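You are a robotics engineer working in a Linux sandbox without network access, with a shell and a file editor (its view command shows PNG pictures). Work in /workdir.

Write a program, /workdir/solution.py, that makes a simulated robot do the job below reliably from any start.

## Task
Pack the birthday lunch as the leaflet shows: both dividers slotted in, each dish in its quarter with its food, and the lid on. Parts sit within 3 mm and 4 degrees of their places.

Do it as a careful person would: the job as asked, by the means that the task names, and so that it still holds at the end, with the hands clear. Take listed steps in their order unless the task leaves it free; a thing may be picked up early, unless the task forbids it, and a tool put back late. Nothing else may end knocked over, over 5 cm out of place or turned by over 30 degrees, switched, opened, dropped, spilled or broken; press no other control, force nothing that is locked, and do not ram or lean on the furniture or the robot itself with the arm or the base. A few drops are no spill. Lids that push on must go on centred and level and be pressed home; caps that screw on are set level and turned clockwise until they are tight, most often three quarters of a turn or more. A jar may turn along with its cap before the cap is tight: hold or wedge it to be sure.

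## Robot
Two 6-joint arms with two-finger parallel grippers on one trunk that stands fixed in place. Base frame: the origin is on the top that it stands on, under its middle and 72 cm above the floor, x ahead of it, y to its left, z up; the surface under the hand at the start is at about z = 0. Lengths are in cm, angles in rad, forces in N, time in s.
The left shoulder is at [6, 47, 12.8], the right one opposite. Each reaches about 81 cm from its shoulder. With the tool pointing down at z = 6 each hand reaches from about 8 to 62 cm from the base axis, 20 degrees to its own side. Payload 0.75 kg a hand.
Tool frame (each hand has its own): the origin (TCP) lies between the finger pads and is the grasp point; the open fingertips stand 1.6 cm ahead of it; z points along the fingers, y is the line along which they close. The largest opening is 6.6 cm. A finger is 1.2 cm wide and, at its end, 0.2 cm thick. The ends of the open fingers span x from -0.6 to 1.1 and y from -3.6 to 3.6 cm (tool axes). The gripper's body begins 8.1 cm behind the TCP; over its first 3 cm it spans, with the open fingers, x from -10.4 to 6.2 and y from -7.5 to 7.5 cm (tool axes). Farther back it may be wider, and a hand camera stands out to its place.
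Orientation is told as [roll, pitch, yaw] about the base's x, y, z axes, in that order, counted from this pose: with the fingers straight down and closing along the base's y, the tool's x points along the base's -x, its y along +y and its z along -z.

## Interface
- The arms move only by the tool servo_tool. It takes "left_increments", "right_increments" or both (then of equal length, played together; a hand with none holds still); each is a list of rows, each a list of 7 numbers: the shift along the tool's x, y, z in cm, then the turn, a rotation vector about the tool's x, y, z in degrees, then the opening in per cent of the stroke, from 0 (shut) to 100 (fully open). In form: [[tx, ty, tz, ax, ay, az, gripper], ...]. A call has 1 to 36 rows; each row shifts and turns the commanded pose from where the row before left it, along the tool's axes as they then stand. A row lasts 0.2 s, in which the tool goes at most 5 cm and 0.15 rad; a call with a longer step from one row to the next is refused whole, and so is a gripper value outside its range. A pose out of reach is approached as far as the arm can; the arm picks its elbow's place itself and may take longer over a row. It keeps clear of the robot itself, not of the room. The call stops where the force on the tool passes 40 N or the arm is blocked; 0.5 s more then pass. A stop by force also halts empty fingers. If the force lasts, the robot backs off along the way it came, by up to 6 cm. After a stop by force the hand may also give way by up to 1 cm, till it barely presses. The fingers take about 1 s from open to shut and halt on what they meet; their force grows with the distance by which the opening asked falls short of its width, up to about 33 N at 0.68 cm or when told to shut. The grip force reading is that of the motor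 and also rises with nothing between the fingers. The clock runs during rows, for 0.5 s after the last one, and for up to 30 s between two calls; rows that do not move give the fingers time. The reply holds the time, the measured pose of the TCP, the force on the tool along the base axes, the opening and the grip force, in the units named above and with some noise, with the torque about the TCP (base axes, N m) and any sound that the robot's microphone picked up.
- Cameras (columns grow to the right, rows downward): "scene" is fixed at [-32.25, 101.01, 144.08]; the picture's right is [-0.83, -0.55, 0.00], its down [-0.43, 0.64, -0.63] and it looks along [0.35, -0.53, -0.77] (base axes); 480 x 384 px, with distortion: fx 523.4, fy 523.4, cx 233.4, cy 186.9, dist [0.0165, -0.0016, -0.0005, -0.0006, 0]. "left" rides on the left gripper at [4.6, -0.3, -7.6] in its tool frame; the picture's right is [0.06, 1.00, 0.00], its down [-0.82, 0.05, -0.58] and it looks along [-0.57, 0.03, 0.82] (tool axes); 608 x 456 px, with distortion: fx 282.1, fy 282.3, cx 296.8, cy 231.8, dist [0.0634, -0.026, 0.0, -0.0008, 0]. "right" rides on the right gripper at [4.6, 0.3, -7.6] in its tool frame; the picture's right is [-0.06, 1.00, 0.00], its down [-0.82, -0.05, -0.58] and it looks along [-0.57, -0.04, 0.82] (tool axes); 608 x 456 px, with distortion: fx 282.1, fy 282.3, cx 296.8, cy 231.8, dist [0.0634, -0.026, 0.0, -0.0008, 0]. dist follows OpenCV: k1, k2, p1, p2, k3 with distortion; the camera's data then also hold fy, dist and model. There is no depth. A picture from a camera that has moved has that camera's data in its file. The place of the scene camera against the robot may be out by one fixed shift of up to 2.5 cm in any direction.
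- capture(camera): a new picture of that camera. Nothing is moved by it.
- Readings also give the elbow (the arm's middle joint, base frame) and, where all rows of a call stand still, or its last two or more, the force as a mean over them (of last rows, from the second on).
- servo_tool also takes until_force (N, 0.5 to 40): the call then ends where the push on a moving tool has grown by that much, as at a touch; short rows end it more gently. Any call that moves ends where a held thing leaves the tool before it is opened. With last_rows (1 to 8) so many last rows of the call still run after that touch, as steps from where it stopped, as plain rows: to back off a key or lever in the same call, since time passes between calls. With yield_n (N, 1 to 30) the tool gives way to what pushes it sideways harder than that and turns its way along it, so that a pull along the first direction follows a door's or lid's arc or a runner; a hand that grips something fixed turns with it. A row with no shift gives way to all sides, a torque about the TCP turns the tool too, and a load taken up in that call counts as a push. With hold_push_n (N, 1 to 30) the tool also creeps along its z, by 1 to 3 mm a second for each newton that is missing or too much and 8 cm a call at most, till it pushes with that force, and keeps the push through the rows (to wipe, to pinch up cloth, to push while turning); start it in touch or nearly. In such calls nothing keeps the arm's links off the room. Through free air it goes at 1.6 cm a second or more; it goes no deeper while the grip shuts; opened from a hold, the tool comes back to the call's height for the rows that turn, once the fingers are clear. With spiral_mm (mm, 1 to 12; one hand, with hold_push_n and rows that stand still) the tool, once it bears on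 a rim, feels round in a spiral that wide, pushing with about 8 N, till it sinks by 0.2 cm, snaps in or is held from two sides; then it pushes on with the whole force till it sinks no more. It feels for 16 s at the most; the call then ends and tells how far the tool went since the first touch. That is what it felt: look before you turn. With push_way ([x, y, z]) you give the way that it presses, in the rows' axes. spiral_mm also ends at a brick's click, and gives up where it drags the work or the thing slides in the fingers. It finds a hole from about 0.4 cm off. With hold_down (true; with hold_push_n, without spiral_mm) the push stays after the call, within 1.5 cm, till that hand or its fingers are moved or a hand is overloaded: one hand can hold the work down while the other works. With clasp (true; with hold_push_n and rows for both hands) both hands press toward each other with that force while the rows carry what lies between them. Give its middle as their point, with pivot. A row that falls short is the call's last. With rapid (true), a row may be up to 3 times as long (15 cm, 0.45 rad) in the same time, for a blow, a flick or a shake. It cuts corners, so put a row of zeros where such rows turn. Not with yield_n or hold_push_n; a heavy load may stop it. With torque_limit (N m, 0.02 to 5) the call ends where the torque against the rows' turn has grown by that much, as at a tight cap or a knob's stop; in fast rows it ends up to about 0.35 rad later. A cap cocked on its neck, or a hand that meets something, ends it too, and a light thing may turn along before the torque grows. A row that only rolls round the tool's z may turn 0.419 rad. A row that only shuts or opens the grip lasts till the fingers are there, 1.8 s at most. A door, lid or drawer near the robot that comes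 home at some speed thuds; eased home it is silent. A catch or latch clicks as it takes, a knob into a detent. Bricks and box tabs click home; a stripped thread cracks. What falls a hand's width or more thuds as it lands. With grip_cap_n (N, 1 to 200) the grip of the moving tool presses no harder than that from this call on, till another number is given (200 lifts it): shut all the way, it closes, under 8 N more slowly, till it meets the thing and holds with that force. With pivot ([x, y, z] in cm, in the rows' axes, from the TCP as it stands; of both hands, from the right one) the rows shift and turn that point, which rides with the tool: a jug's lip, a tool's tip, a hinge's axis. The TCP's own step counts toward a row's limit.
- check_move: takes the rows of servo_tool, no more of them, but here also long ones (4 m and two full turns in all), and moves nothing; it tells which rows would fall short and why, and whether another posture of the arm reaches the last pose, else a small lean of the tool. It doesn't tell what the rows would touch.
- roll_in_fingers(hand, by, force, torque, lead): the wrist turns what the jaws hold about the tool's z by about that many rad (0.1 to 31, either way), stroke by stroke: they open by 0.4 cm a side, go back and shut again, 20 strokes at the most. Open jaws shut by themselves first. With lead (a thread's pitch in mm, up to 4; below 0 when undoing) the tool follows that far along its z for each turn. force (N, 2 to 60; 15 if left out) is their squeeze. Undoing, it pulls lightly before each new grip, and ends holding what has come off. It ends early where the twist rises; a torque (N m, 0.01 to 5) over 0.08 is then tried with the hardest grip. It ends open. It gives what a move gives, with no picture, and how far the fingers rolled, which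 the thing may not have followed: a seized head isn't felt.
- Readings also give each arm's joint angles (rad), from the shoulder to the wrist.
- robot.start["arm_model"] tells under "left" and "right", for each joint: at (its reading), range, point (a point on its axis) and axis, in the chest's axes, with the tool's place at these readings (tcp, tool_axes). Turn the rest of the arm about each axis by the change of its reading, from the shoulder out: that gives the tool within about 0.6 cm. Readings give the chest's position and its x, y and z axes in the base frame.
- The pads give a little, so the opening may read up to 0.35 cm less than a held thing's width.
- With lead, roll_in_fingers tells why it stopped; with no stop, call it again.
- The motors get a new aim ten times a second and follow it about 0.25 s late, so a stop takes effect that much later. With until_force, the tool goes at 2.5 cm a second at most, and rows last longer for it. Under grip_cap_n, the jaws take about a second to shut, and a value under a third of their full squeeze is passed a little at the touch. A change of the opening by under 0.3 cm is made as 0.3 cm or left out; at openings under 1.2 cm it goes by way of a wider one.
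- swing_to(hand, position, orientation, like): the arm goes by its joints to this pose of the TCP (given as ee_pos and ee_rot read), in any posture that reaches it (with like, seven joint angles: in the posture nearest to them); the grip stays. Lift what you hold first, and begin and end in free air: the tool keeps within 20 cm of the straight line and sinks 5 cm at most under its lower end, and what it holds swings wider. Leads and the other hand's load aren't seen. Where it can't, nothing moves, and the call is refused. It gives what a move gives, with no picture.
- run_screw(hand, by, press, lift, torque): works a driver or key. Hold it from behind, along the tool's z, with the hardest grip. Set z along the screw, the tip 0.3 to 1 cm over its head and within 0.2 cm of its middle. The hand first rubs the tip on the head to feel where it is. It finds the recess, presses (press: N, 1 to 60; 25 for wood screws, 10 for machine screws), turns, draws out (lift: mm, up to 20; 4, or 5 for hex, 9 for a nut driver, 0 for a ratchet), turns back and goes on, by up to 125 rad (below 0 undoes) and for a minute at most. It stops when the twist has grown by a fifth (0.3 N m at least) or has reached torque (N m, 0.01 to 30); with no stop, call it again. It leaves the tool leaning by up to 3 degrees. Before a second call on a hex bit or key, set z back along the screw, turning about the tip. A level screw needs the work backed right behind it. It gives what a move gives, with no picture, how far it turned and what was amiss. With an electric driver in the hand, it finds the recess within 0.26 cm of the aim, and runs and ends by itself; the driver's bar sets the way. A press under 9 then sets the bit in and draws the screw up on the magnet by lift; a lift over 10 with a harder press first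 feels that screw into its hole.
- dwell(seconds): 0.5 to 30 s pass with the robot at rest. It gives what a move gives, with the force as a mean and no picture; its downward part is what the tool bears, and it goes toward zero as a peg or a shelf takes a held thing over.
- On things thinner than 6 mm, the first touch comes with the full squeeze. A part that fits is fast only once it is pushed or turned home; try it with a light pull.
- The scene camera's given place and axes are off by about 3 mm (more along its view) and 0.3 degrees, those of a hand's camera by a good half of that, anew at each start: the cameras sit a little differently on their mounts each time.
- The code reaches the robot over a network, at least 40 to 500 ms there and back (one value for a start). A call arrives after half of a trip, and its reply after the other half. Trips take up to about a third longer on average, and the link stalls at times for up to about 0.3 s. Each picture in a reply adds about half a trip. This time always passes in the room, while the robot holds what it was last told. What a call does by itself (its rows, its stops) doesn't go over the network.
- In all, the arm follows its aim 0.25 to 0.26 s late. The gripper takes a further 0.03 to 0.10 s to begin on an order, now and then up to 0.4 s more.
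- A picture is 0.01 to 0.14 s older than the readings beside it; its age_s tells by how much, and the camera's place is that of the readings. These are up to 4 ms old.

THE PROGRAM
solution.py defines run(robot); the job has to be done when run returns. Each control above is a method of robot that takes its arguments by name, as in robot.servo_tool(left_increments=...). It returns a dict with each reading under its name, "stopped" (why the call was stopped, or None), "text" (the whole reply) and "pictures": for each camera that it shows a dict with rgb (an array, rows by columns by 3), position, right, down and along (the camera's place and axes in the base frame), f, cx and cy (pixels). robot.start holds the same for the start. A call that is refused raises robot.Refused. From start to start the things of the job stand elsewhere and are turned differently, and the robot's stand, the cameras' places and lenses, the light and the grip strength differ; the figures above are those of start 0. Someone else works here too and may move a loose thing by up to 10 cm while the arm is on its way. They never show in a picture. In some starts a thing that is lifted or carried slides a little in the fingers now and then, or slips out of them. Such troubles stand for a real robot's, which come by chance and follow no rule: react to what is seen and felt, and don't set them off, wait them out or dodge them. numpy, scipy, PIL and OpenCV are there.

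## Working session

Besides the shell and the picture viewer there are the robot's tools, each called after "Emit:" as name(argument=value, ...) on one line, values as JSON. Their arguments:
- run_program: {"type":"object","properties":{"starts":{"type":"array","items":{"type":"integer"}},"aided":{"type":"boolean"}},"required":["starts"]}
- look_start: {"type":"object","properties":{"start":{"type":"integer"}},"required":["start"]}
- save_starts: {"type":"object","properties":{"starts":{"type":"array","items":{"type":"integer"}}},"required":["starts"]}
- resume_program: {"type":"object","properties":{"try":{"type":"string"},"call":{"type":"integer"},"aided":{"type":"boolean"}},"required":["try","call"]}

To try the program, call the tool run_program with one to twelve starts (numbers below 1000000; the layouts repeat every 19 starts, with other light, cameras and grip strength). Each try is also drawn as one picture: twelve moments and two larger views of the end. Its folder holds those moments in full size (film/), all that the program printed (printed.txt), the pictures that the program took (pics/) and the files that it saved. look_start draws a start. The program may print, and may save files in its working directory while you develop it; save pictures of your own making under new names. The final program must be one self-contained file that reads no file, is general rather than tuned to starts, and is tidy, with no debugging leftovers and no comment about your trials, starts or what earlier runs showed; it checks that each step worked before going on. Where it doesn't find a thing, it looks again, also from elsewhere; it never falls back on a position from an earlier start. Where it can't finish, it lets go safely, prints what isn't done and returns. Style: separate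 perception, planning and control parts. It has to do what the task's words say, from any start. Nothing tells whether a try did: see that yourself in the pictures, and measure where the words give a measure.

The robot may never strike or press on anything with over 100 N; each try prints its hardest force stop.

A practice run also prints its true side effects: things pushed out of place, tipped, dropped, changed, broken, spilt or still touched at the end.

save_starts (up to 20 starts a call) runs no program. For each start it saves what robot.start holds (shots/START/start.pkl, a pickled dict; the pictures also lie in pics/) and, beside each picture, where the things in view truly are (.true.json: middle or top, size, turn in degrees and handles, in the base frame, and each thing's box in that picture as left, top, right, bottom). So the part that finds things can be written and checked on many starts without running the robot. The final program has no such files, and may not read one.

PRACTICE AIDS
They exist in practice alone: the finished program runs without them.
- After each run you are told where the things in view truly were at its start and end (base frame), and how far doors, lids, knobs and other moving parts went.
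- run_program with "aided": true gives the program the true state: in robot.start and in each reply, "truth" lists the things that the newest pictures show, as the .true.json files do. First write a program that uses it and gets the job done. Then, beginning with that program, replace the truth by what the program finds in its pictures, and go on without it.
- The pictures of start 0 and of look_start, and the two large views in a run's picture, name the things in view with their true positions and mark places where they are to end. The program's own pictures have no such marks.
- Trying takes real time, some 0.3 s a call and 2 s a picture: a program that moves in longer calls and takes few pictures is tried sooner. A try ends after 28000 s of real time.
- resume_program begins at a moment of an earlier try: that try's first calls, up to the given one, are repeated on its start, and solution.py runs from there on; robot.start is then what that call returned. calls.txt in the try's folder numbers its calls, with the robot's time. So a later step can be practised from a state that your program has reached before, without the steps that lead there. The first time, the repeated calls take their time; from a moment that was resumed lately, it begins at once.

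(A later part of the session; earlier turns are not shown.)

Emit:
run_program(starts=[162,176,153,187,179,177,173,134], aided=true)

```text
start 162: the program ran to its end; ended at 257 s after 127 calls; force stops 0; side effects: none; picture: runs/048_start162/film.png
truly, at the start (base frame, cm): lacquer lunch case middle [27.3, -7.3, 2.8], turned -91.0 degrees; long divider middle [29.1, -25.6, 2.8], turned 0.0 degrees; short divider middle [29.1, -30.0, 2.8], turned 0.0 degrees; blue oblong dish middle [44.5, 30.5, 1.8], turned -102.0 degrees; green oblong dish middle [42.0, 18.2, 1.8], turned -102.0 degrees; white round dish middle [35.8, 28.2, 2.2], turned -102.0 degrees; pink round dish middle [33.3, 15.9, 2.2], turned -102.0 degrees; grilled salmon piece middle [25.8, 34.8, 1.8], turned -102.0 degrees; omelette slice middle [22.5, 37.3, 2.0], turned -82.0 degrees; omelette slice middle [15.2, 23.6, 1.2], turned 66.0 degrees; simmered pumpkin piece middle [36.1, 40.2, 1.9], turned -129.0 degrees; moulded rice middle [29.0, 22.6, 2.4], turned -102.0 degrees; lacquer lid middle [30.5, -43.5, 1.5], turned 0.0 degrees; cypress serving board middle [33.4, 24.6, 0.4], turned -102.0 degrees; birthday lunch leaflet middle [57.2, -9.5, 13.3], turned -86.0 degrees; divider stand middle [29.1, -27.8, 1.0], turned 0.0 degrees
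truly, at the end (base frame, cm): lacquer lunch case middle [27.2, -7.6, 2.8], turned -91.0 degrees; long divider middle [27.1, -7.6, 2.6], turned -91.0 degrees; short divider middle [27.1, -7.6, 2.6], turned -1.0 degrees; blue oblong dish middle [44.5, 30.5, 1.8], turned -102.0 degrees; green oblong dish middle [42.0, 18.2, 1.8], turned -102.0 degrees; white round dish middle [35.8, 28.2, 2.2], turned -102.0 degrees; pink round dish middle [33.3, 15.9, 2.2], turned -102.0 degrees; grilled salmon piece middle [25.8, 34.8, 1.8], turned -102.0 degrees; omelette slice middle [22.5, 37.3, 2.0], turned -82.0 degrees; omelette slice middle [15.2, 23.6, 1.2], turned 66.0 degrees; simmered pumpkin piece middle [36.1, 40.2, 1.9], turned -129.0 degrees; moulded rice middle [29.0, 22.6, 2.4], turned -102.0 degrees; lacquer lid middle [30.5, -43.5, 1.5], turned 0.0 degrees; divider stand middle [29.1, -27.9, 1.0], turned 0.0 degrees; cypress serving board middle [33.4, 24.6, 0.4], turned -102.0 degrees
packed
calls 127 t 256.4

start 176: the program ran to its end; ended at 195 s after 108 calls; force stops 0; side effects: none; picture: runs/048_start176/film.png
truly, at the start (base frame, cm): lacquer lunch case middle [28.0, -5.0, 2.8], turned -90.0 degrees; long divider middle [28.3, -24.8, 2.8], turned 1.0 degrees; short divider middle [28.3, -29.2, 2.8], turned 1.0 degrees; blue oblong dish middle [44.2, 30.3, 1.8], turned -102.0 degrees; green oblong dish middle [41.6, 18.1, 1.8], turned -102.0 degrees; white round dish middle [35.4, 28.1, 2.2], turned -102.0 degrees; pink round dish middle [32.8, 15.8, 2.2], turned -102.0 degrees; grilled salmon piece middle [25.3, 39.0, 1.8], turned -178.0 degrees; omelette slice middle [16.4, 36.3, 1.2], turned 128.0 degrees; omelette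 slice middle [15.3, 19.2, 1.2], turned -83.0 degrees; simmered pumpkin piece middle [32.0, 36.5, 2.3], turned -102.0 degrees; moulded rice middle [28.5, 22.6, 2.4], turned -102.0 degrees; lacquer lid middle [30.5, -43.5, 1.5], turned 0.0 degrees; birthday lunch leaflet middle [55.9, -5.3, 13.3], turned -91.0 degrees; cypress serving board middle [33.0, 24.5, 0.4], turned -102.0 degrees; divider stand middle [28.3, -27.0, 1.0], turned 1.0 degrees
truly, at the end (base frame, cm): lacquer lunch case middle [27.8, -5.8, 2.8], turned -90.0 degrees; long divider middle [27.8, -5.8, 2.6], turned -90.0 degrees; short divider middle [27.7, -5.8, 2.6], turned 0.0 degrees; blue oblong dish middle [44.2, 30.3, 1.8], turned -102.0 degrees; green oblong dish middle [41.6, 18.1, 1.8], turned -102.0 degrees; white round dish middle [35.4, 28.1, 2.2], turned -102.0 degrees; pink round dish middle [32.8, 15.8, 2.2], turned -102.0 degrees; grilled salmon piece middle [25.3, 39.0, 1.8], turned -178.0 degrees; omelette slice middle [16.4, 36.3, 1.2], turned 128.0 degrees; omelette slice middle [15.3, 19.2, 1.2], turned -83.0 degrees; simmered pumpkin piece middle [32.0, 36.5, 2.3], turned -102.0 degrees; moulded rice middle [28.5, 22.6, 2.4], turned -102.0 degrees; lacquer lid middle [30.5, -43.5, 1.5], turned 0.0 degrees; divider stand middle [28.3, -27.1, 1.0], turned 0.0 degrees; cypress serving board middle [33.0, 24.5, 0.4], turned -102.0 degrees
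packed
calls 108 t 194.6

start 153: the program ran to its end; ended at 335 s after 152 calls; force stops 0; side effects: none; picture: runs/048_start153/film.png
truly, at the start (base frame, cm): lacquer lunch case middle [26.6, -18.3, 2.8], turned -95.0 degrees; long divider middle [28.4, -34.9, 2.8], turned 1.0 degrees; short divider middle [28.5, -39.3, 2.8], turned 1.0 degrees; blue oblong dish middle [44.2, 20.3, 1.8], turned -102.0 degrees; green oblong dish middle [41.6, 8.1, 1.8], turned -102.0 degrees; white round dish middle [35.4, 18.1, 2.2], turned -102.0 degrees; pink round dish middle [32.8, 5.8, 2.2], turned -102.0 degrees; grilled salmon piece middle [25.5, 24.8, 1.8], turned -102.0 degrees; omelette slice middle [23.0, 26.9, 2.0], turned 169.0 degrees; omelette slice middle [8.9, 4.2, 1.2], turned 155.0 degrees; simmered pumpkin piece middle [37.1, 24.2, 2.3], turned 166.0 degrees; moulded rice middle [28.5, 12.6, 2.4], turned -102.0 degrees; lacquer lid middle [30.5, -53.5, 1.5], turned 0.0 degrees; cypress serving board middle [33.0, 14.5, 0.4], turned -102.0 degrees; divider stand middle [28.5, -37.1, 1.0], turned 1.0 degrees; birthday lunch leaflet middle [56.8, -15.8, 13.3], turned -91.0 degrees
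truly, at the end (base frame, cm): lacquer lunch case middle [26.3, -21.7, 2.8], turned -95.0 degrees; long divider middle [26.2, -21.7, 2.6], turned -95.0 degrees; short divider middle [26.2, -21.6, 2.6], turned -5.0 degrees; blue oblong dish middle [44.2, 20.3, 1.8], turned -102.0 degrees; green oblong dish middle [41.6, 8.1, 1.8], turned -102.0 degrees; white round dish middle [35.4, 18.1, 2.2], turned -102.0 degrees; pink round dish middle [32.8, 5.8, 2.2], turned -102.0 degrees; grilled salmon piece middle [25.5, 24.8, 1.8], turned -102.0 degrees; omelette slice middle [23.0, 26.9, 2.0], turned 169.0 degrees; omelette slice middle [8.9, 4.2, 1.2], turned 155.0 degrees; simmered pumpkin piece middle [37.1, 24.2, 2.3], turned 166.0 degrees; moulded rice middle [28.5, 12.6, 2.4], turned -102.0 degrees; lacquer lid middle [30.5, -53.5, 1.5], turned 0.0 degrees; divider stand middle [28.4, -37.8, 1.0], turned -1.0 degrees; cypress serving board middle [33.0, 14.5, 0.4], turned -102.0 degrees; birthday lunch leaflet middle [56.8, -15.8, 13.3], turned -91.0 degrees
long divider: the long divider did not go all the way down
long divider: the long divider lies elsewhere than it was seen
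packed
calls 152 t 335.2

start 187: the program ran to its end; ended at 226 s after 109 calls; force stops 0; side effects: none; picture: runs/048_start187/film.png
truly, at the start (base frame, cm): lacquer lunch case middle [28.0, -5.0, 2.8], turned -90.0 degrees; long divider middle [29.5, -25.0, 2.8], turned 0.0 degrees; short divider middle [29.5, -29.4, 2.8], turned 0.0 degrees; blue oblong dish middle [44.2, 30.3, 1.8], turned -102.0 degrees; green oblong dish middle [41.6, 18.1, 1.8], turned -102.0 degrees; white round dish middle [35.4, 28.1, 2.2], turned -102.0 degrees; pink round dish middle [32.8, 15.8, 2.2], turned -102.0 degrees; grilled salmon piece middle [25.5, 34.8, 1.8], turned -102.0 degrees; omelette slice middle [23.6, 26.0, 2.0], turned -102.0 degrees; omelette slice middle [9.7, 21.0, 1.2], turned 135.0 degrees; simmered pumpkin piece middle [32.0, 36.5, 2.3], turned -102.0 degrees; moulded rice middle [21.6, 20.0, 2.4], turned 100.0 degrees; lacquer lid middle [30.5, -43.5, 1.5], turned 0.0 degrees; birthday lunch leaflet middle [55.5, -5.0, 13.3], turned -90.0 degrees; divider stand middle [29.5, -27.2, 1.0], turned 0.0 degrees; cypress serving board middle [33.0, 24.5, 0.4], turned -102.0 degrees
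truly, at the end (base frame, cm): lacquer lunch case middle [28.1, -5.2, 2.8], turned -90.0 degrees; long divider middle [28.1, -5.3, 2.6], turned -90.0 degrees; short divider middle [28.1, -5.3, 2.6], turned 0.0 degrees; blue oblong dish middle [44.2, 30.3, 1.8], turned -102.0 degrees; green oblong dish middle [41.6, 18.1, 1.8], turned -102.0 degrees; white round dish middle [35.4, 28.1, 2.2], turned -102.0 degrees; pink round dish middle [32.8, 15.8, 2.2], turned -102.0 degrees; grilled salmon piece middle [25.5, 34.8, 1.8], turned -102.0 degrees; omelette slice middle [23.6, 26.0, 2.0], turned -102.0 degrees; omelette slice middle [9.7, 21.0, 1.2], turned 135.0 degrees; simmered pumpkin piece middle [32.0, 36.5, 2.3], turned -102.0 degrees; moulded rice middle [21.6, 20.0, 2.4], turned 100.0 degrees; lacquer lid middle [30.5, -43.5, 1.5], turned 0.0 degrees; divider stand middle [29.5, -27.3, 1.0], turned 0.0 degrees; cypress serving board middle [33.0, 24.5, 0.4], turned -102.0 degrees
packed
calls 109 t 226.0

start 179: the program ran to its end; ended at 272 s after 135 calls; force stops 0; side effects: none; picture: runs/048_start179/film.png
truly, at the start (base frame, cm): lacquer lunch case middle [28.0, 15.0, 2.8], turned -90.0 degrees; long divider middle [28.0, -4.9, 2.8], turned -4.0 degrees; short divider middle [27.7, -9.3, 2.8], turned -4.0 degrees; blue oblong dish middle [44.2, 50.3, 1.8], turned -102.0 degrees; green oblong dish middle [41.6, 38.1, 1.8], turned -102.0 degrees; white round dish middle [35.4, 48.1, 2.2], turned -102.0 degrees; pink round dish middle [32.8, 35.9, 2.2], turned -102.0 degrees; grilled salmon piece middle [25.5, 54.8, 1.8], turned -102.0 degrees; omelette slice middle [18.3, 58.7, 1.2], turned -108.0 degrees; omelette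 slice middle [15.4, 33.6, 1.6], turned -157.0 degrees; simmered pumpkin piece middle [36.0, 55.7, 2.3], turned 103.0 degrees; moulded rice middle [25.1, 46.9, 2.4], turned -41.0 degrees; lacquer lid middle [30.5, -23.5, 1.5], turned 0.0 degrees; cypress serving board middle [33.0, 44.5, 0.4], turned -102.0 degrees; birthday lunch leaflet middle [56.9, 15.3, 13.3], turned -90.0 degrees
truly, at the end (base frame, cm): lacquer lunch case middle [28.1, 14.9, 2.8], turned -90.0 degrees; long divider middle [11.5, -5.3, 2.0], turned -120.0 degrees; short divider middle [10.0, 11.3, 2.0], turned 119.0 degrees; blue oblong dish middle [44.2, 50.3, 1.8], turned -102.0 degrees; green oblong dish middle [41.6, 38.1, 1.8], turned -102.0 degrees; white round dish middle [35.4, 48.1, 2.2], turned -102.0 degrees; pink round dish middle [32.8, 35.9, 2.2], turned -102.0 degrees; grilled salmon piece middle [25.5, 54.8, 1.8], turned -102.0 degrees; omelette slice middle [18.3, 58.7, 1.2], turned -108.0 degrees; omelette slice middle [15.4, 33.6, 1.6], turned -157.0 degrees; simmered pumpkin piece middle [36.0, 55.7, 2.3], turned 103.0 degrees; moulded rice middle [25.1, 46.9, 2.4], turned -41.0 degrees; lacquer lid middle [30.5, -23.5, 1.5], turned 0.0 degrees; cypress serving board middle [33.0, 44.5, 0.4], turned -102.0 degrees; divider stand middle [27.8, -7.4, 1.0], turned -4.0 degrees; birthday lunch leaflet middle [56.9, 15.3, 13.3], turned -90.0 degrees
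long divider: the long divider did not go all the way down
long divider: the long divider is not where it was seen
long divider: the long divider lies elsewhere than it was seen
long divider: the long divider lies elsewhere than it was seen
long divider: there is no free way to a pose
long divider: the long divider lies elsewhere than it was seen
STOPPED the long divider could not be put in its place
calls 135 t 271.6

start 177: the program ran to its end; ended at 186 s after 103 calls; force stops 0; side effects: none; picture: runs/048_start177/film.png
truly, at the start (base frame, cm): lacquer lunch case middle [26.7, -16.5, 2.8], turned -95.0 degrees; long divider middle [29.3, -35.5, 2.8], turned 0.0 degrees; short divider middle [29.3, -39.9, 2.8], turned 0.0 degrees; blue oblong dish middle [44.2, 20.3, 1.8], turned -102.0 degrees; green oblong dish middle [41.6, 8.1, 1.8], turned -102.0 degrees; white round dish middle [35.4, 18.1, 2.2], turned -102.0 degrees; pink round dish middle [32.8, 5.8, 2.2], turned -102.0 degrees; grilled salmon piece middle [25.5, 24.8, 1.8], turned -102.0 degrees; omelette slice middle [13.2, 31.8, 1.2], turned -141.0 degrees; omelette slice middle [17.3, 17.3, 1.2], turned 22.0 degrees; simmered pumpkin piece middle [32.0, 26.5, 2.3], turned -102.0 degrees; moulded rice middle [28.5, 12.6, 2.4], turned -102.0 degrees; lacquer lid middle [30.5, -53.5, 1.5], turned 0.0 degrees; cypress serving board middle [33.0, 14.5, 0.4], turned -102.0 degrees; birthday lunch leaflet middle [56.9, -16.1, 13.3], turned -92.0 degrees; divider stand middle [29.3, -37.7, 1.0], turned 0.0 degrees
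truly, at the end (base frame, cm): lacquer lunch case middle [26.7, -16.8, 2.8], turned -95.0 degrees; long divider middle [26.7, -16.8, 2.6], turned 85.0 degrees; short divider middle [26.7, -16.8, 2.6], turned -5.0 degrees; blue oblong dish middle [44.2, 20.3, 1.8], turned -102.0 degrees; green oblong dish middle [41.6, 8.1, 1.8], turned -102.0 degrees; white round dish middle [35.4, 18.1, 2.2], turned -102.0 degrees; pink round dish middle [32.8, 5.8, 2.2], turned -102.0 degrees; grilled salmon piece middle [25.5, 24.8, 1.8], turned -102.0 degrees; omelette slice middle [13.2, 31.8, 1.2], turned -141.0 degrees; omelette slice middle [17.3, 17.3, 1.2], turned 22.0 degrees; simmered pumpkin piece middle [32.0, 26.5, 2.3], turned -102.0 degrees; moulded rice middle [28.5, 12.6, 2.4], turned -102.0 degrees; lacquer lid middle [30.5, -53.5, 1.5], turned 0.0 degrees; divider stand middle [29.3, -37.7, 1.0], turned 0.0 degrees; cypress serving board middle [33.0, 14.5, 0.4], turned -102.0 degrees; birthday lunch leaflet middle [56.9, -16.1, 13.3], turned -92.0 degrees
packed
calls 103 t 186.1

start 173: the program ran to its end; ended at 253 s after 130 calls; force stops 0; side effects: none; picture: runs/048_start173/film.png
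truly, at the start (base frame, cm): lacquer lunch case middle [26.8, -6.1, 2.8], turned -93.0 degrees; long divider middle [29.5, -25.0, 2.8], turned 0.0 degrees; short divider middle [29.5, -29.4, 2.8], turned 0.0 degrees; blue oblong dish middle [44.2, 30.3, 1.8], turned -102.0 degrees; green oblong dish middle [41.6, 18.1, 1.8], turned -102.0 degrees; white round dish middle [35.4, 28.1, 2.2], turned -102.0 degrees; pink round dish middle [32.8, 15.8, 2.2], turned -102.0 degrees; grilled salmon piece middle [24.8, 41.4, 1.7], turned -40.0 degrees; omelette slice middle [23.6, 26.0, 2.0], turned -102.0 degrees; omelette slice middle [16.5, 15.8, 1.7], turned -42.0 degrees; simmered pumpkin piece middle [36.5, 35.7, 2.3], turned 51.0 degrees; moulded rice middle [28.5, 22.6, 2.4], turned -102.0 degrees; lacquer lid middle [30.5, -43.5, 1.5], turned 0.0 degrees; cypress serving board middle [33.0, 24.5, 0.4], turned -102.0 degrees; birthday lunch leaflet middle [55.5, -5.0, 13.3], turned -90.0 degrees; divider stand middle [29.5, -27.2, 1.0], turned 0.0 degrees
truly, at the end (base frame, cm): lacquer lunch case middle [26.7, -6.4, 2.8], turned -93.0 degrees; long divider middle [26.7, -6.4, 2.6], turned -93.0 degrees; short divider middle [26.7, -6.5, 2.6], turned -3.0 degrees; blue oblong dish middle [44.2, 30.3, 1.8], turned -102.0 degrees; green oblong dish middle [41.6, 18.1, 1.8], turned -102.0 degrees; white round dish middle [35.4, 28.1, 2.2], turned -102.0 degrees; pink round dish middle [32.8, 15.8, 2.2], turned -102.0 degrees; grilled salmon piece middle [24.8, 41.4, 1.7], turned -40.0 degrees; omelette slice middle [23.6, 26.0, 2.0], turned -102.0 degrees; omelette slice middle [16.5, 15.8, 1.7], turned -42.0 degrees; simmered pumpkin piece middle [36.5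, 35.7, 2.3], turned 51.0 degrees; moulded rice middle [28.5, 22.6, 2.4], turned -102.0 degrees; lacquer lid middle [30.5, -43.5, 1.5], turned 0.0 degrees; divider stand middle [29.4, -27.6, 1.0], turned 0.0 degrees; cypress serving board middle [33.0, 24.5, 0.4], turned -102.0 degrees
packed
calls 130 t 253.2

start 134: the program ran to its end; ended at 191 s after 107 calls; force stops 0; side effects: none; picture: runs/048_start134/film.png
truly, at the start (base frame, cm): lacquer lunch case middle [26.6, -18.3, 2.8], turned -95.0 degrees; long divider middle [28.4, -34.9, 2.8], turned 1.0 degrees; short divider middle [28.5, -39.3, 2.8], turned 1.0 degrees; blue oblong dish middle [44.2, 20.3, 1.8], turned -102.0 degrees; green oblong dish middle [41.6, 8.1, 1.8], turned -102.0 degrees; white round dish middle [35.4, 18.1, 2.2], turned -102.0 degrees; pink round dish middle [32.8, 5.8, 2.2], turned -102.0 degrees; grilled salmon piece middle [25.5, 24.8, 1.8], turned -102.0 degrees; omelette slice middle [23.0, 26.9, 2.0], turned 169.0 degrees; omelette slice middle [8.9, 4.2, 1.2], turned 155.0 degrees; simmered pumpkin piece middle [37.1, 24.2, 2.3], turned 166.0 degrees; moulded rice middle [28.5, 12.6, 2.4], turned -102.0 degrees; lacquer lid middle [30.5, -53.5, 1.5], turned 0.0 degrees; cypress serving board middle [33.0, 14.5, 0.4], turned -102.0 degrees; divider stand middle [28.5, -37.1, 1.0], turned 1.0 degrees; birthday lunch leaflet middle [56.8, -15.8, 13.3], turned -91.0 degrees
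truly, at the end (base frame, cm): lacquer lunch case middle [26.5, -18.7, 2.8], turned -95.0 degrees; long divider middle [26.5, -18.7, 2.6], turned 84.0 degrees; short divider middle [26.5, -18.7, 2.6], turned -6.0 degrees; blue oblong dish middle [44.2, 20.3, 1.8], turned -102.0 degrees; green oblong dish middle [41.6, 8.1, 1.8], turned -102.0 degrees; white round dish middle [35.4, 18.1, 2.2], turned -102.0 degrees; pink round dish middle [32.8, 5.8, 2.2], turned -102.0 degrees; grilled salmon piece middle [25.5, 24.8, 1.8], turned -102.0 degrees; omelette slice middle [23.0, 26.9, 2.0], turned 169.0 degrees; omelette slice middle [8.9, 4.2, 1.2], turned 155.0 degrees; simmered pumpkin piece middle [37.1, 24.2, 2.3], turned 166.0 degrees; moulded rice middle [28.5, 12.6, 2.4], turned -102.0 degrees; lacquer lid middle [30.5, -53.5, 1.5], turned 0.0 degrees; divider stand middle [28.5, -37.1, 1.0], turned 1.0 degrees; cypress serving board middle [33.0, 14.5, 0.4], turned -102.0 degrees; birthday lunch leaflet middle [56.8, -15.8, 13.3], turned -91.0 degrees
packed
calls 107 t 191.4
```

```bash
cd /workdir && ls && cat runs/048_start179/events.txt | head -150
```

```text
acc.py
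acc2.py
build.sh
crops.py
dev.py
dev_common.py
devlib.py
dz.py
e1.py
e2.py
e3.py
e4.py
e5.py
e6.py
ed.py
errm.py
fingfit.py
fitshape.py
fric.py
full.py
held.py
ih.py
kin_dev.py
leaf.py
lev.py
mont.py
moves.py
ov.py
pics
pnp.py
py
rect.py
rl.py
runs
shapes0.py
shots
sm.py
solution.py
sr.py
src
start0
t_cal.py
t_cross.py
t_in.py
t_marks.py
t_plan.py
t_re.py
t_spot.py
t_sv.py
tmp
tri.py
x1.py
x2.py
x3.py
x4.py
x5.py
x6.py
38 locate long divider l 0.66/0.98 (27.82 -5.12 0.81 y-3.0 t0.1) true(28.0 -4.9 0.8 y-4.0 t0)
41   confirm 0.80/0.68 [-0.    0.1   0.01  0.09]
49   confirm 0.79/0.66 [-0.01 -0.03  0.01 -0.04]
52   took l goal cost 1.3 pitch 12 w 0.38
53   inhand firm [0. 0. 0. 0. 0. 0.] true(28.0 -5.1 15.5 y-4.0 t0) (27.80 -5.17 15.55 y-2.7 t0.5)
56   inhand firm [0. 0. 0. 0. 0. 0.] true(28.0 9.1 15.2 y-90.0 t0) (27.92 8.95 15.25 y-89.2 t0.3)
59   inhand firm [0. 0. 0. 0. 0. 0.] true(27.9 15.3 6.4 y-90.0 t3) (27.95 15.52 6.86 y-89.5 t3.4)
60   steady True 0 [ 0.02 -0.04  0.04 -0.32 -0.1  -0.19]
64 !! long divider: the long divider did not go all the way down
67   inhand firm [0. 0. 0. 0. 0. 0.] true(28.2 15.1 15.8 y-90.0 t3) (28.27 15.22 16.14 y-89.2 t0.3)
74   steady False 5 [-0.    0.22  0.19  0.73  0.17  0.16]
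78   leads l [-2  4  5  4 -5  0] [ 2  7 -1  4 -8 -6]
84 locate long divider l None
84 !! long divider: the long divider is not where it was seen
88 locate long divider r 0.57/1.00 (30.50 -9.44 -0.00 y-3.2 t0.0) true(11.5 -5.3 0.0 y-120.0 t0)
92 locate long divider r 0.56/0.96 (26.02 -9.05 0.00 y-3.2 t0.0) true(11.5 -5.3 0.0 y-120.0 t0)
92 !! long divider: the long divider lies elsewhere than it was seen
98 locate long divider l 0.59/0.83 (29.95 -9.47 0.80 y-3.3 t0.0) true(11.5 -5.3 0.0 y-120.0 t0)
98 !! long divider: the long divider lies elsewhere than it was seen
104 locate long divider r 0.45/1.00 (29.95 -9.27 0.00 y-3.1 t0.0) true(11.5 -5.3 0.0 y-120.0 t0)
106   confirm 0.41/0.71 [-0.01 -0.15 -0.   -0.38]
111   confirm 0.51/0.76 [0.   0.04 0.   0.01]
115   took r goal cost 6.5 pitch 25 w 0.42
116   inhand firm [0. 0. 0. 0. 0. 0.] true(11.5 -5.3 0.0 y-120.0 t0) (29.77 -9.52 14.86 y-3.5 t0.4)
119   inhand firm [0. 0. 0. 0. 0. 0.] true(11.5 -5.3 0.0 y-120.0 t0) (20.01 13.16 18.15 y90.8 t0.4)
119 !! long divider: there is no free way to a pose
121   inhand firm [0. 0. 0. 0. 0. 0.] true(11.5 -5.3 0.0 y-120.0 t0) (20.04 13.12 18.17 y91.2 t0.5)
126   leads r [-1  2 -1  0 -1  1] [ 0 -1 -1  3  1 -1]
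134 locate long divider l 0.65/0.83 (11.12 9.43 -0.00 y119.6 t0.0) true(11.5 -5.3 0.0 y-120.0 t0)
134 !! long divider: the long divider lies elsewhere than it was seen
134 !! STOPPED the long divider could not be put in its place
```

```bash
cd /workdir && cat runs/048_start153/events.txt | head -100; wc -l src/*
```

```text
39 locate long divider r 0.77/0.74 (28.60 -34.71 0.00 y1.3 t0.0) true(28.4 -34.9 0.8 y1.0 t0)
43 locate long divider r 0.77/1.00 (28.55 -34.87 0.80 y1.7 t0.0) true(28.4 -34.9 0.8 y1.0 t0)
45   confirm 0.82/0.66 [-0.   -0.   -0.01  0.18]
49   confirm 0.78/0.66 [ 0.01  0.04  0.01 -0.04]
52   took r goal cost 0.5 pitch 0 w 0.4
53   inhand firm [0. 0. 0. 0. 0. 0.] true(28.5 -34.8 15.1 y2.0 t0) (28.64 -34.84 15.32 y2.1 t0.1)
55   inhand firm [0. 0. 0. 0. 0. 0.] true(28.2 -14.7 5.3 y85.0 t37) (28.45 -12.28 15.22 y84.9 t0.5)
59   inhand firm [0. 0. 0. 0. 0. 0.] true(26.4 -21.0 0.6 y85.0 t21) (26.75 -17.71 6.76 y85.2 t3.7)
60   steady True 0 [ 0.04  0.07  0.05  0.25 -0.13 -0.11]
64 !! long divider: the long divider did not go all the way down
67   inhand SLID [-0.08 -0.01  1.24 -0.06  4.96  1.62] true(26.4 -21.3 11.6 y85.0 t16) (26.82 -18.06 15.21 y83.2 t3.0)
74   steady False 5 [ 0.19  0.09  0.08  0.25 -0.49 -0.07]
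78   leads r [-5  7 -4  3  8 -4] [-2 15 -1  5  9  0]
84 locate long divider r 0.59/0.97 (9.94 -2.98 0.00 y62.0 t0.0) true(10.2 -3.1 0.0 y62.0 t0)
84 !! long divider: the long divider lies elsewhere than it was seen
88 locate long divider r 0.59/1.00 (9.91 -2.93 0.01 y62.0 t0.0) true(10.2 -3.1 0.0 y62.0 t0)
90   confirm 0.69/0.74 [ 0.18 -0.1  -0.   -0.28]
95   confirm 0.73/0.70 [-0.03  0.01 -0.01  0.1 ]
99   took r goal cost 3.0 pitch 18 w 0.4
100   inhand firm [0. 0. 0. 0. 0. 0.] true(10.2 -3.0 15.1 y62.0 t0) (10.04 -3.06 15.25 y61.5 t0.5)
102   inhand firm [0. 0. 0. 0. 0. 0.] true(26.3 -17.7 15.1 y-95.0 t1) (26.35 -17.48 15.39 y-94.7 t0.4)
105   inhand firm [0. 0. 0. 0. 0. 0.] true(26.3 -21.9 6.0 y-95.0 t3) (26.27 -22.01 6.75 y-94.6 t3.6)
106   steady True 0 [-0.02  0.05 -0.03  0.01  0.04  0.25]
110   pressed (26.32 -21.55 0.71 y-95.1 t0.4) [0.0, 0.9, 0.9] stopped in row 11 (right hand): the force on the tool changed by as much as was asked; the commanded pose now lies on the row's line, as far along as the tool got
113   leads r [-5  4 -3  8  2 -3] [ 2  6  3  3 -5 -2]
117 seated long divider r 0.85/0.99 (26.16 -21.70 0.46 y-95.0 t0.2) true(26.3 -21.7 0.6 y-95.0 t0)
117   home True [0.06 0.14 0.04 0.18] (0.03 -0.06 0.46 y-0.0 t0.2)
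121 locate short divider r 0.77/0.80 (28.16 -40.01 0.81 y-1.1 t0.1) true(28.3 -40.0 0.8 y-1.0 t0)
123   confirm 0.64/0.65 [0.   0.02 0.01 0.1 ]
127   confirm 0.64/0.64 [ 0.    0.03  0.01 -0.01]
130   took r goal cost 0.7 pitch 0 w 0.4
131   inhand firm [0. 0. 0. 0. 0. 0.] true(28.2 -39.8 14.7 y-1.0 t0) (28.07 -39.83 14.73 y-0.8 t0.2)
133   inhand firm [0. 0. 0. 0. 0. 0.] true(28.3 -21.7 17.5 y-5.0 t0) (28.11 -21.78 17.61 y-4.6 t0.2)
136   inhand firm [0. 0. 0. 0. 0. 0.] true(26.6 -21.7 6.0 y-5.0 t4) (26.56 -21.69 6.82 y-4.9 t4.3)
140   steady True 3 [-0.01 -0.05  0.02 -0.01  0.25 -0.03]
144   pressed (25.89 -21.64 0.68 y-5.2 t0.4) [0.2, -1.0, 4.5] stopped in row 11 (right hand): the force on the tool changed by as much as was asked; the commanded pose now lies on the row's line, as far along as the tool got
147   leads r [-3  5 -2  1  3  0] [ 4  5  2  3 -3  6]
151 seated short divider r 0.67/0.98 (26.19 -21.57 0.59 y-5.1 t1.5) true(26.2 -21.6 0.6 y-5.0 t0)
151   home True [0.01 0.01 0.14 1.48] (0.01 -0.00 0.59 y89.9 t1.5)
   117 src/a_head.py
   306 src/b_job.py
   192 src/c_view.py
   127 src/d_calib.py
   168 src/e_fit.py
   311 src/e_world.py
   116 src/f_kin.py
   255 src/f_plan.py
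   216 src/g_arm.py
   464 src/h_pack.py
  2272 total
```

```bash
cd /workdir && cat src/h_pack.py
```

```text
MOST_TRIES = 16
# How far a thing may be from its goal (sideways, in height, in its turn and in its tilt), by the
# way in which it goes in. A divider's slots and the case's rim do not let a thing down that is off.
ALLOWED = {"plain": np.array([0.26, 0.3, 3.6 * DEG, 4 * DEG]),
           "slot": np.array([0.6, 1.1, 2 * DEG, 4 * DEG]),
           "plug": np.array([1.2, 0.28, 4 * DEG, 2 * DEG])}
AIMED_FOR = {"plain": np.array([0.18, 0.3, 2.2 * DEG, 4 * DEG]),
             "slot": ALLOWED["slot"],
             "plug": np.array([1.2, 0.26, 4 * DEG, 1.5 * DEG])}


@dataclass
class Load:
    """What the working hand holds."""
    thing: Thing
    leg: Leg
    held: np.ndarray     # its pose in the tool frame
    width: float         # the opening at which the fingers met it
    loose: bool = False  # whether it may have sunk and swung in the fingers by more than pictures tell

    @property
    def points(self):
        """The corners of the room that it needs. A divider hangs off its middle, and may swing down at any time."""
        swings = (30, -30) if self.loose or self.thing.kind.seat == "slot" else ()
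        poses = [self.held] + [slipped(self.held, 2, swing * DEG) for swing in swings]
        return np.vstack([apply(held, self.thing.kind.box) for held in poses])

    @property
    def resting(self):
        """Its pose in the tool frame once it stands on something and no longer droops."""
        closing = self.held[:3, :3] @ self.leg.hold[:3, 1]
        return pose(PAD, turn((-np.arctan2(closing[2], closing[1]), 0, 0))) @ pose(-PAD) @ self.held


class Packer:
    """Does the job, thing by thing."""

    def __init__(self, robot):
        chest = np.array(robot.start["chest position"])
        calibration = Calibration({hand: Kinematics(robot.start["arm_model"][hand], chest) for hand in SIDES})
        self.world = World(calibration)
        self.planner = Planner(self.world)
        self.arms = {hand: Arm(robot, hand, calibration) for hand in SIDES}
        self.arm = self.arms["right"]
        self.load, self.case_in_doubt = None, False

    # ---- getting about

    def use(self, hand):
        """Makes one arm the working one, and parks the other. A stop of either arm resets the aims of both."""
        if hand != self.arm.hand:
            self.travel(self.planner.parking(self.arm.hand))
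            self.arm = self.arms[hand]
            self.arm.synchronise()

    def load_points(self):
        return [self.load.points] if self.load else []

    def rise(self):
        above = self.planner.aloft(self.arm.tool, self.load_points())
        if above[2, 3] > self.arm.tool[2, 3] + 0.3:
            self.arm.follow(self.arm.kinematics.lift(self.arm.q, above, 1.5 if self.load else 2.5, self.arm.true_pose))
        if not self.arm.in_step and not self.load:
            self.arm.synchronise()

    def travel(self, target):
        """Takes the hand over everything to a pose, or to above it if it is low."""
        self.rise()
        load = self.load_points()
        self.arm.follow(self.planner.crossing(self.arm.hand, self.arm.q, self.planner.aloft(target, load), load), 1)

    # ---- looking

    def pictures(self, hand, point, distance, sights=ONE_SIGHT, yaw=None, along=None):
        """Pictures of a point, from a hand if it can see it, else from the other."""
        def plan(arm):
            facing = yaw_of(arm.tool @ pose(rotation=FINGERS_DOWN)) if yaw is None else yaw
            tools, cost = self.planner.viewpoints(arm.hand, arm.camera, point, distance, sights, facing, along)
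            return cost + 4 * (arm.hand != hand), arm.hand, tools

        cost, hand, tools = min(map(plan, self.arms.values()), key=lambda option: option[0])
        if not np.isfinite(cost):
            raise Trouble("no hand can look at a place")
        self.use(hand)
        self.arm.open()
        views = []
        for tool in tools:
            self.travel(tool)
            views.append(self.arm.look())
        return views

    def get_bearings(self):
        """Looks over the table, and measures each arm's errors against the case."""
        views = []
        for hand, side in SIDES.items():
            own = [self.pictures(hand, np.array([x, y * side, 2]), 33, yaw=0)[0] for x, y in LOOKOUTS[:3]]
            self.arm.mount = measure_mount(own)
            for view in own:
                view.remount(self.arm.mount)
            views += own
        self.world.find_case(views)
        for hand in reversed(SIDES):
            self.gauge(hand, ((-20, 21), (-75, 20), (20, 16)))
        for view in views:
            view.tool = self.world.calibration.tool(view.hand, view.q)
            self.world.take_in(view)

    def gauge(self, hand, standpoints):
        """Measures an arm against the case's rim from some standpoints (yaw, distance)."""
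        for attempt in range(3):
            results = [self.world.register(self.pictures(hand, apply(self.world.case, CASE_HEIGHT * UP), distance,
                                                         yaw=(yaw + 25 * attempt) * DEG * SIDES[hand])[0])
                       for yaw, distance in standpoints]
            if 2 * sum(results) > len(results):
                return
            self.world.find_case([self.pictures(hand, np.array([27, y, 2]), 36, yaw=0)[0] for y in (12, -12)])
        raise Trouble("the case was not found")

    def search(self, thing):
        """Looks over the table for a thing, nearest first to where it was last seen."""
        targets = [(np.array([x, y * side, 2]), None) for x, y in LOOKOUTS for side in SIDES.values()]
        if thing.last is not None:
            targets.append((apply(thing.last, thing.kind.middle), thing.kind.heading_at(thing.last)))
            targets.sort(key=lambda target: length(target[0] - thing.last[:3, 3]))
        for point, along in targets:
            with suppress(Trouble):
                views = self.pictures("left" if point[1] > 0 else "right", point, 28,
                                      yaw=0.8 * np.sin(2 * thing.tries), along=along)
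                self.world.take_in(views[0], thing)
                sighting = self.world.locate(thing, views)
                if sighting:
                    return self.world.claim(thing, sighting.place, sighting.score)
        thing.not_at.clear()
        raise Trouble(f"the {thing.name} was not found")

    def examine(self, thing, hand):
        """Finds out just how a thing lies."""
        kind, place = thing.kind, self.world.place(thing)
        middle = apply(place, kind.middle)
        views = self.pictures(hand, middle, max(15, 11 + kind.radius), STEREO_SIGHTS,
                              2.4 * thing.tries if thing.tries else None, kind.heading_at(place))
        seated = thing.packed is not None and kind.seat != "plain"
        rim_in_sight = thing.packed is not None and kind.seat != "plug"
        if rim_in_sight and not any([self.world.register(view) for view in views]):
            self.gauge(self.arm.hand, ((0, 21),))
            raise Trouble("the case's rim did not show")
        sighting = seated and self.world.locate_seated(thing, views) or self.world.locate(thing, views)
        if sighting is None:
            thing.not_at += [middle] * (thing.tries > 2)
            if thing.packed is None or thing.tries > 1:
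                self.world.note(thing, None, 0.0)
            raise Trouble(f"the {thing.name} is not where it was seen")
        self.world.claim(thing, sighting.place, sighting.score)
        self.world.take_in(views[0], thing)
        if thing.place is None or length(apply(sighting.place, kind.middle) - middle) > 3:
            raise Trouble(f"the {thing.name} lies elsewhere than it was seen")

    def look_at_load(self):
        """Measures how the load sits in the hand. Returns the picture, with the load left out."""
        view, load = self.arm.look(), self.load
        load.held, slid = seen_in_hand(load.thing.kind, view, load.held)
        load.loose |= slid and load.thing.kind.seat != "plain"
        if load.loose and load.leg.to_goal:
            raise Trouble(f"the {load.thing.name} has slid in the fingers")
        view.hide(apply(view.tool @ load.held, load.thing.kind.box))
        return view

    # ---- taking and letting go

    def take(self, thing, leg):
        arm, opening = self.arm, self.planner.opening(thing, self.world.place(thing), leg)

        def over_it():
            place = self.world.place(thing)
            tool = place @ leg.hold
            depth = np.max((apply(place, thing.kind.box) - apply(tool, PAD)) @ way_out(tool))
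            return shifted(tool, (depth + 1.1) * way_out(tool))

        self.travel(over_it())
        view = arm.look()
        if thing.packed is not None and thing.kind.seat != "plug":
            self.world.register(view)
        self.world.confirm(thing, view, 0.6)
        arm.grip(opening)
        arm.move(self.planner.aloft(over_it()))
        arm.move(over_it(), 2.0)
        arm.settle(over_it(), 0.12, 0.25, tries=5)
        self.world.confirm(thing, arm.look(), 0.08)
        place = self.world.place(thing)
        arm.move(place @ leg.hold, 0.6)
        arm.settle(place @ leg.hold, 0.12, 0.15, tries=4)
        before = arm.tool
        arm.grip(0, thing.kind.squeeze)
        if not arm.holds(leg.width):
            trouble = Trouble(f"the fingers closed on {arm.width} cm instead of the {thing.name}")
            arm.grip(opening)
            raise trouble
        at_touch = min(before, arm.tool, key=lambda tool: tool[2, 3])
        self.load = Load(thing, leg, gripped(inverse(at_touch) @ place, leg.hold), arm.width)
        self.world.note(thing, None, 0.0)
        self.rise()

    def pass_on(self):
        """Lets the other hand take the load over in the air."""
        giver, load, leg = self.arm, self.load, self.load.leg.then
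        taker = self.arms[leg.hand]
        self.travel(self.tool_for(load.leg.end))
        place = giver.tool @ load.held
        taker.synchronise()
        try:
            taker.open()
            taker.follow(self.planner.crossing(leg.hand, taker.q, place @ leg.hold @ pose(-8 * UP)), 1)
            taker.grip(leg.width + 2 * PASSING_GAP)
            taker.move(place @ leg.hold, 1.0)
            taker.settle(place @ leg.hold, 0.15, 0.15, tries=4)
            taker.grip(0, load.thing.kind.squeeze)
            if not taker.holds(leg.width):
                raise Trouble(f"the other hand did not get hold of the {load.thing.name}")
            held = gripped(inverse(taker.tool) @ giver.tool @ load.held, leg.hold)
            self.arm, self.load = taker, Load(load.thing, self.planner.refuge(load.thing, leg), held, taker.width)
        finally:
            self.withdraw(*((giver, load.width) if self.arm is taker else (taker, leg.width)))
        self.travel(self.tool_for(self.load.leg.end))

    def withdraw(self, arm, width):
        """Opens a hand that is at the other one's load, backs it off and parks it."""
        arm.grip(width + 2 * PASSING_GAP)
        arm.move(arm.tool @ pose(-8 * UP), 1.5)
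        arm.follow(self.planner.crossing(arm.hand, arm.q, self.planner.parking(arm.hand)), 1)

    def let_go(self):
        """Opens the fingers and takes them away. If a dish is in their way, they open a little higher up."""
        thing, leg, place = self.load.thing, self.load.leg, self.arm.tool @ self.load.resting
        opening = self.planner.opening(thing, place, replace(leg, hold=inverse(self.load.resting)))
        self.arm.grip(opening)
        for _ in range(3):
            if thing.kind.is_food and self.arm.width < opening - 0.12:
                self.arm.grip(0)
                self.arm.move(raised(self.arm.tool, 0.35), 0.5)
                self.arm.grip(opening)
        self.load, thing.upset = None, False
        self.world.note(thing, place, FOUND)
        self.rise()

    # ---- putting down

    def tool_for(self, place):
        return place @ inverse(self.load.resting)

    def bring(self, place, speed=1.0, **options):
        """Moves the load in a straight line to a pose."""
        return self.arm.move(self.tool_for(place), speed, **options)

    def steady(self, place, **tolerances):
        return self.arm.settle(self.tool_for(place), **tolerances)

    def lower(self, place, speed):
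        """Lowers the load onto something. A dish that hangs askew is held lightly, so that it can come level."""
        self.bring(place, speed, **({"grip_cap_n": LIGHT_SQUEEZE} if self.load.thing.kind.hangs_by_wall else {}))

    def press_home(self, place, speed):
        """Lowers the load to a pose till it bears on something, and checks that it got there."""
        if not self.bring(raised(place, -1.6), speed, until_force=12):
            raise Trouble(f"the {self.load.thing.name} met nothing to bear on")
        self.check_down(place, 0.45)

    def check_down(self, place, allowance):
        if (self.arm.tool @ self.load.resting)[2, 3] > place[2, 3] + allowance:
            raise Trouble(f"the {self.load.thing.name} did not go all the way down")

    def deliver(self):
        """Takes the load to the end of its leg and lets it go."""
        if self.load.leg.then:
            self.look_at_load()
            self.pass_on()
        leg, seat = self.load.leg, self.load.thing.kind.seat
        view = self.look_at_load()
        if not leg.to_goal:
            self.set_aside(leg.end)
        elif seat == "plug":
            self.plug_in(leg.end)
        else:
            self.sight_rim(view)
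            self.travel(self.tool_for(self.world.case @ leg.end))
            self.slot_in(leg.end) if seat == "slot" else self.set_in(leg.end)
        self.let_go()

    def sight_rim(self, view):
        """Measures the loaded hand against the case's rim, near the load's goal."""
        for rise in (0, 4, 8):
            over = self.planner.aloft(self.tool_for(self.world.case @ self.load.leg.end), self.load_points())
            self.travel(self.planner.rim_standpoint(view, over, rise))
            if self.world.register(self.look_at_load()):
                return
        raise Trouble("the case's rim did not show")

    def set_aside(self, place):
        self.travel(self.tool_for(place))
        self.bring(raised(place, 2.2), 1.5)
        self.steady(raised(place, 2.2), aside=0.12, height=0.2, tries=5)
        if self.load.thing.kind.seat == "plain":
            self.lower(raised(place, 0.05), 0.5)
        else:
            self.bring(raised(place, -1.0), 0.4, until_force=12)

    def set_in(self, goal):
        def over(height):
            return raised(self.world.case @ goal, height)

        self.arm.settle(self.planner.aloft(self.tool_for(over(0)), self.load_points()), 0.15, 0.4, tries=3)
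        self.bring(over(2.2), 1.5)
        self.world.register(self.look_at_load())
        self.lower(over(0.15), 0.6)
        self.steady(over(0.15), tries=15)
        self.check_down(over(0), 1.6)

    def slot_in(self, goal):
        """Dips one end of a divider into the case, slides that to the wall, levels it, and lowers it
        with a slight sway, so that both ends find their slots."""
        half, end = self.load.thing.kind.solids[0].half[0], np.sign(self.load.held[0, 0])
        corner = np.array([end * half, 0, 0])

        def dipped(rise, outward, height, aside=0.0):
            tipped = pose(corner + (end * outward, aside, height - CASE_FLOOR), turn((0, end * rise / (2 * half), 0)))
            return self.world.case @ goal @ tipped @ pose(-corner)

        self.bring(dipped(1.4, -0.45, 6.1))
        self.steady(dipped(1.4, -0.45, 6.1), aside=0.15, height=0.2, tries=4)
        if not self.world.register(self.look_at_load()):
            raise Trouble("the case's rim did not show")
        self.bring(dipped(1.4, -0.45, 5.05), 0.5)
        self.steady(dipped(1.4, -0.45, 5.05), aside=0.08, spin=0.4 * DEG, tilt=0.7 * DEG)
        self.world.calibration.loosen_case(0.2, 0.015)
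        for step in ((1.4, 0.2, 5.05), (0, 0.2, 5.05)):
            self.bring(dipped(*step), 0.15)
        self.arm.trace([self.tool_for(dipped(0, 0.05, 5.05 - share, 0.25 * np.sin(6 * np.pi * share)))
                        for share in np.linspace(0, 1, 25)])
        self.press_home(self.world.case @ goal, 0.4)

    def plug_in(self, goal):
        """Lowers the lid in small circles, so that its skirt finds the case's mouth."""
        place = self.world.case @ goal
        self.travel(self.tool_for(place))
        self.look_at_load()
        self.bring(raised(place, 1.2))
        self.steady(raised(place, 1.2), aside=0.1, spin=0.4 * DEG, tilt=0.7 * DEG)
        self.case_in_doubt = True
        self.arm.trace([self.tool_for(shifted(place, 0.3 * np.sin(np.pi * share) ** 0.5 * heading(6 * np.pi * share)
                                              + 0.8 * (1 - share) * UP)) for share in np.linspace(0, 1, 30)])
        self.press_home(place, 0.2)

    # ---- the job

    def is_home(self, thing, leniency):
        """Whether a thing is as near its goal as is aimed for (leniency 0) or as is allowed (1)."""
        aimed_for, allowed = AIMED_FOR[thing.kind.seat], ALLOWED[thing.kind.seat]
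        return np.all(self.world.miss(thing) < aimed_for + leniency * (allowed - aimed_for))

    def pack(self, thing, leniency=0.0):
        """Works on a thing till it is seen to be at its goal."""
        for _ in range(MOST_TRIES):
            try:
                self.recover()
                if thing.place is None:
                    self.search(thing)
                self.examine(thing, self.hand_for(thing))
                if self.is_home(thing, max(leniency, np.clip(thing.carries / 2 - 1.5, 0, 1))):
                    return
                self.carry(thing)
            except SETBACKS as trouble:
                print(f"{thing.name}: {trouble}")
                thing.tries, thing.upset = thing.tries + 1, True
        raise Trouble(f"the {thing.name} could not be put in its place")

    def hand_for(self, thing):
        with suppress(Trouble):
            if thing.packed is None:
                return self.planner.next_leg(thing, self.arm.hand).hand
        return self.arm.hand

    def carry(self, thing):
        leg = self.planner.next_leg(thing, self.arm.hand, 0.7 * thing.tries)
        if leg.hand != self.arm.hand:
            self.examine(thing, leg.hand)
            leg = self.planner.next_leg(thing, self.arm.hand, 0.7 * thing.tries)
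            self.use(leg.hand)
        if thing.packed is None:
            thing.origin = thing.place
        if thing.kind.seat == "plug" and thing.packed is not None:
            leg = self.planner.refuge(thing, leg) if thing.carries % 2 == 0 else leg
        elif thing.kind.seat == "plug":
            self.gauge(leg.hand, ((-80, 21), (-100, 18)))
            self.use(leg.hand)
        self.take(thing, leg)
        thing.carries += leg.to_goal
        self.deliver()

    def recover(self):
        """Frees the hand after a trouble, and finds the case again if it may have moved."""
        if self.load:
            thing, self.case_in_doubt = self.load.thing, True
            self.arm.grip(0, thing.kind.squeeze)
            if self.arm.width < max(self.load.width - 0.8, 0.4 * self.load.width):
                fallen = levelled(thing.kind, self.arm.tool @ self.load.held)
                thing.last, self.load = raised(fallen, LYING_LEVEL - fallen[2, 3]), None
                print(f"The {thing.name} slipped out of the fingers.")
            else:
                self.load.leg, self.load.loose = self.planner.refuge(thing, self.load.leg), thing.kind.seat != "plain"
                self.rise()
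                self.deliver()
        self.rise()
        if self.case_in_doubt and self.world.things[-1].packed is None:
            self.gauge(self.arm.hand, ((0, 21),))
            self.case_in_doubt = False

    def work(self):
        """Packs the things in the leaflet's order, and looks them all over before the lid goes on."""
        *contents, cover = self.world.things
        self.get_bearings()
        for thing in contents:
            self.pack(thing)
        for _ in range(4):
            carries = [thing.carries for thing in contents]
            for thing in contents[2:]:
                self.pack(thing, 0.5)
            if carries == [thing.carries for thing in contents]:
                break
        self.pack(cover)

    def finish(self):
        """Lets go of what is held, and takes the hand clear."""
        with suppress(*SETBACKS):
            self.recover()
        with suppress(*SETBACKS):
            if self.load:
                self.arm.move(raised(self.arm.tool, -self.arm.tool[2, 3]), 0.5, until_force=6)
                self.let_go()
            self.travel(self.planner.parking(self.arm.hand))

    def report(self):
        """Prints how far each thing was last seen from its place, and what is not done."""
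        packed = [(thing, self.world.miss(thing)) for thing in self.world.things if thing.packed is not None]
        print("Off their places:", ", ".join(f"{thing.name} {10 * miss[0]:.1f} mm {miss[2] / DEG:.1f} deg"
                                             for thing, miss in packed))
        left = [thing.name for thing in self.world.things if not self.is_home(thing, 1.0)]
        print(f"Not done: {', '.join(left)}." if left else "The lunch is packed.")


def gripped(held, hold):
    """A thing's pose in the tool frame once the closing fingers have centred and squared it."""
    squared = Rotation.align_vectors([(0, 1, 0)], [held[:3, :3] @ hold[:3, 1]])[0].as_matrix()
    held = pose(PAD, squared) @ pose(-PAD) @ held
    return shifted(held, (0, -apply(held @ hold, PAD)[1], 0))


def run(robot):
    packer = Packer(robot)
    try:
        packer.work()
    except SETBACKS as trouble:
        print(f"Stopped: {trouble}.")
    finally:
        packer.finish()
    packer.report()
```

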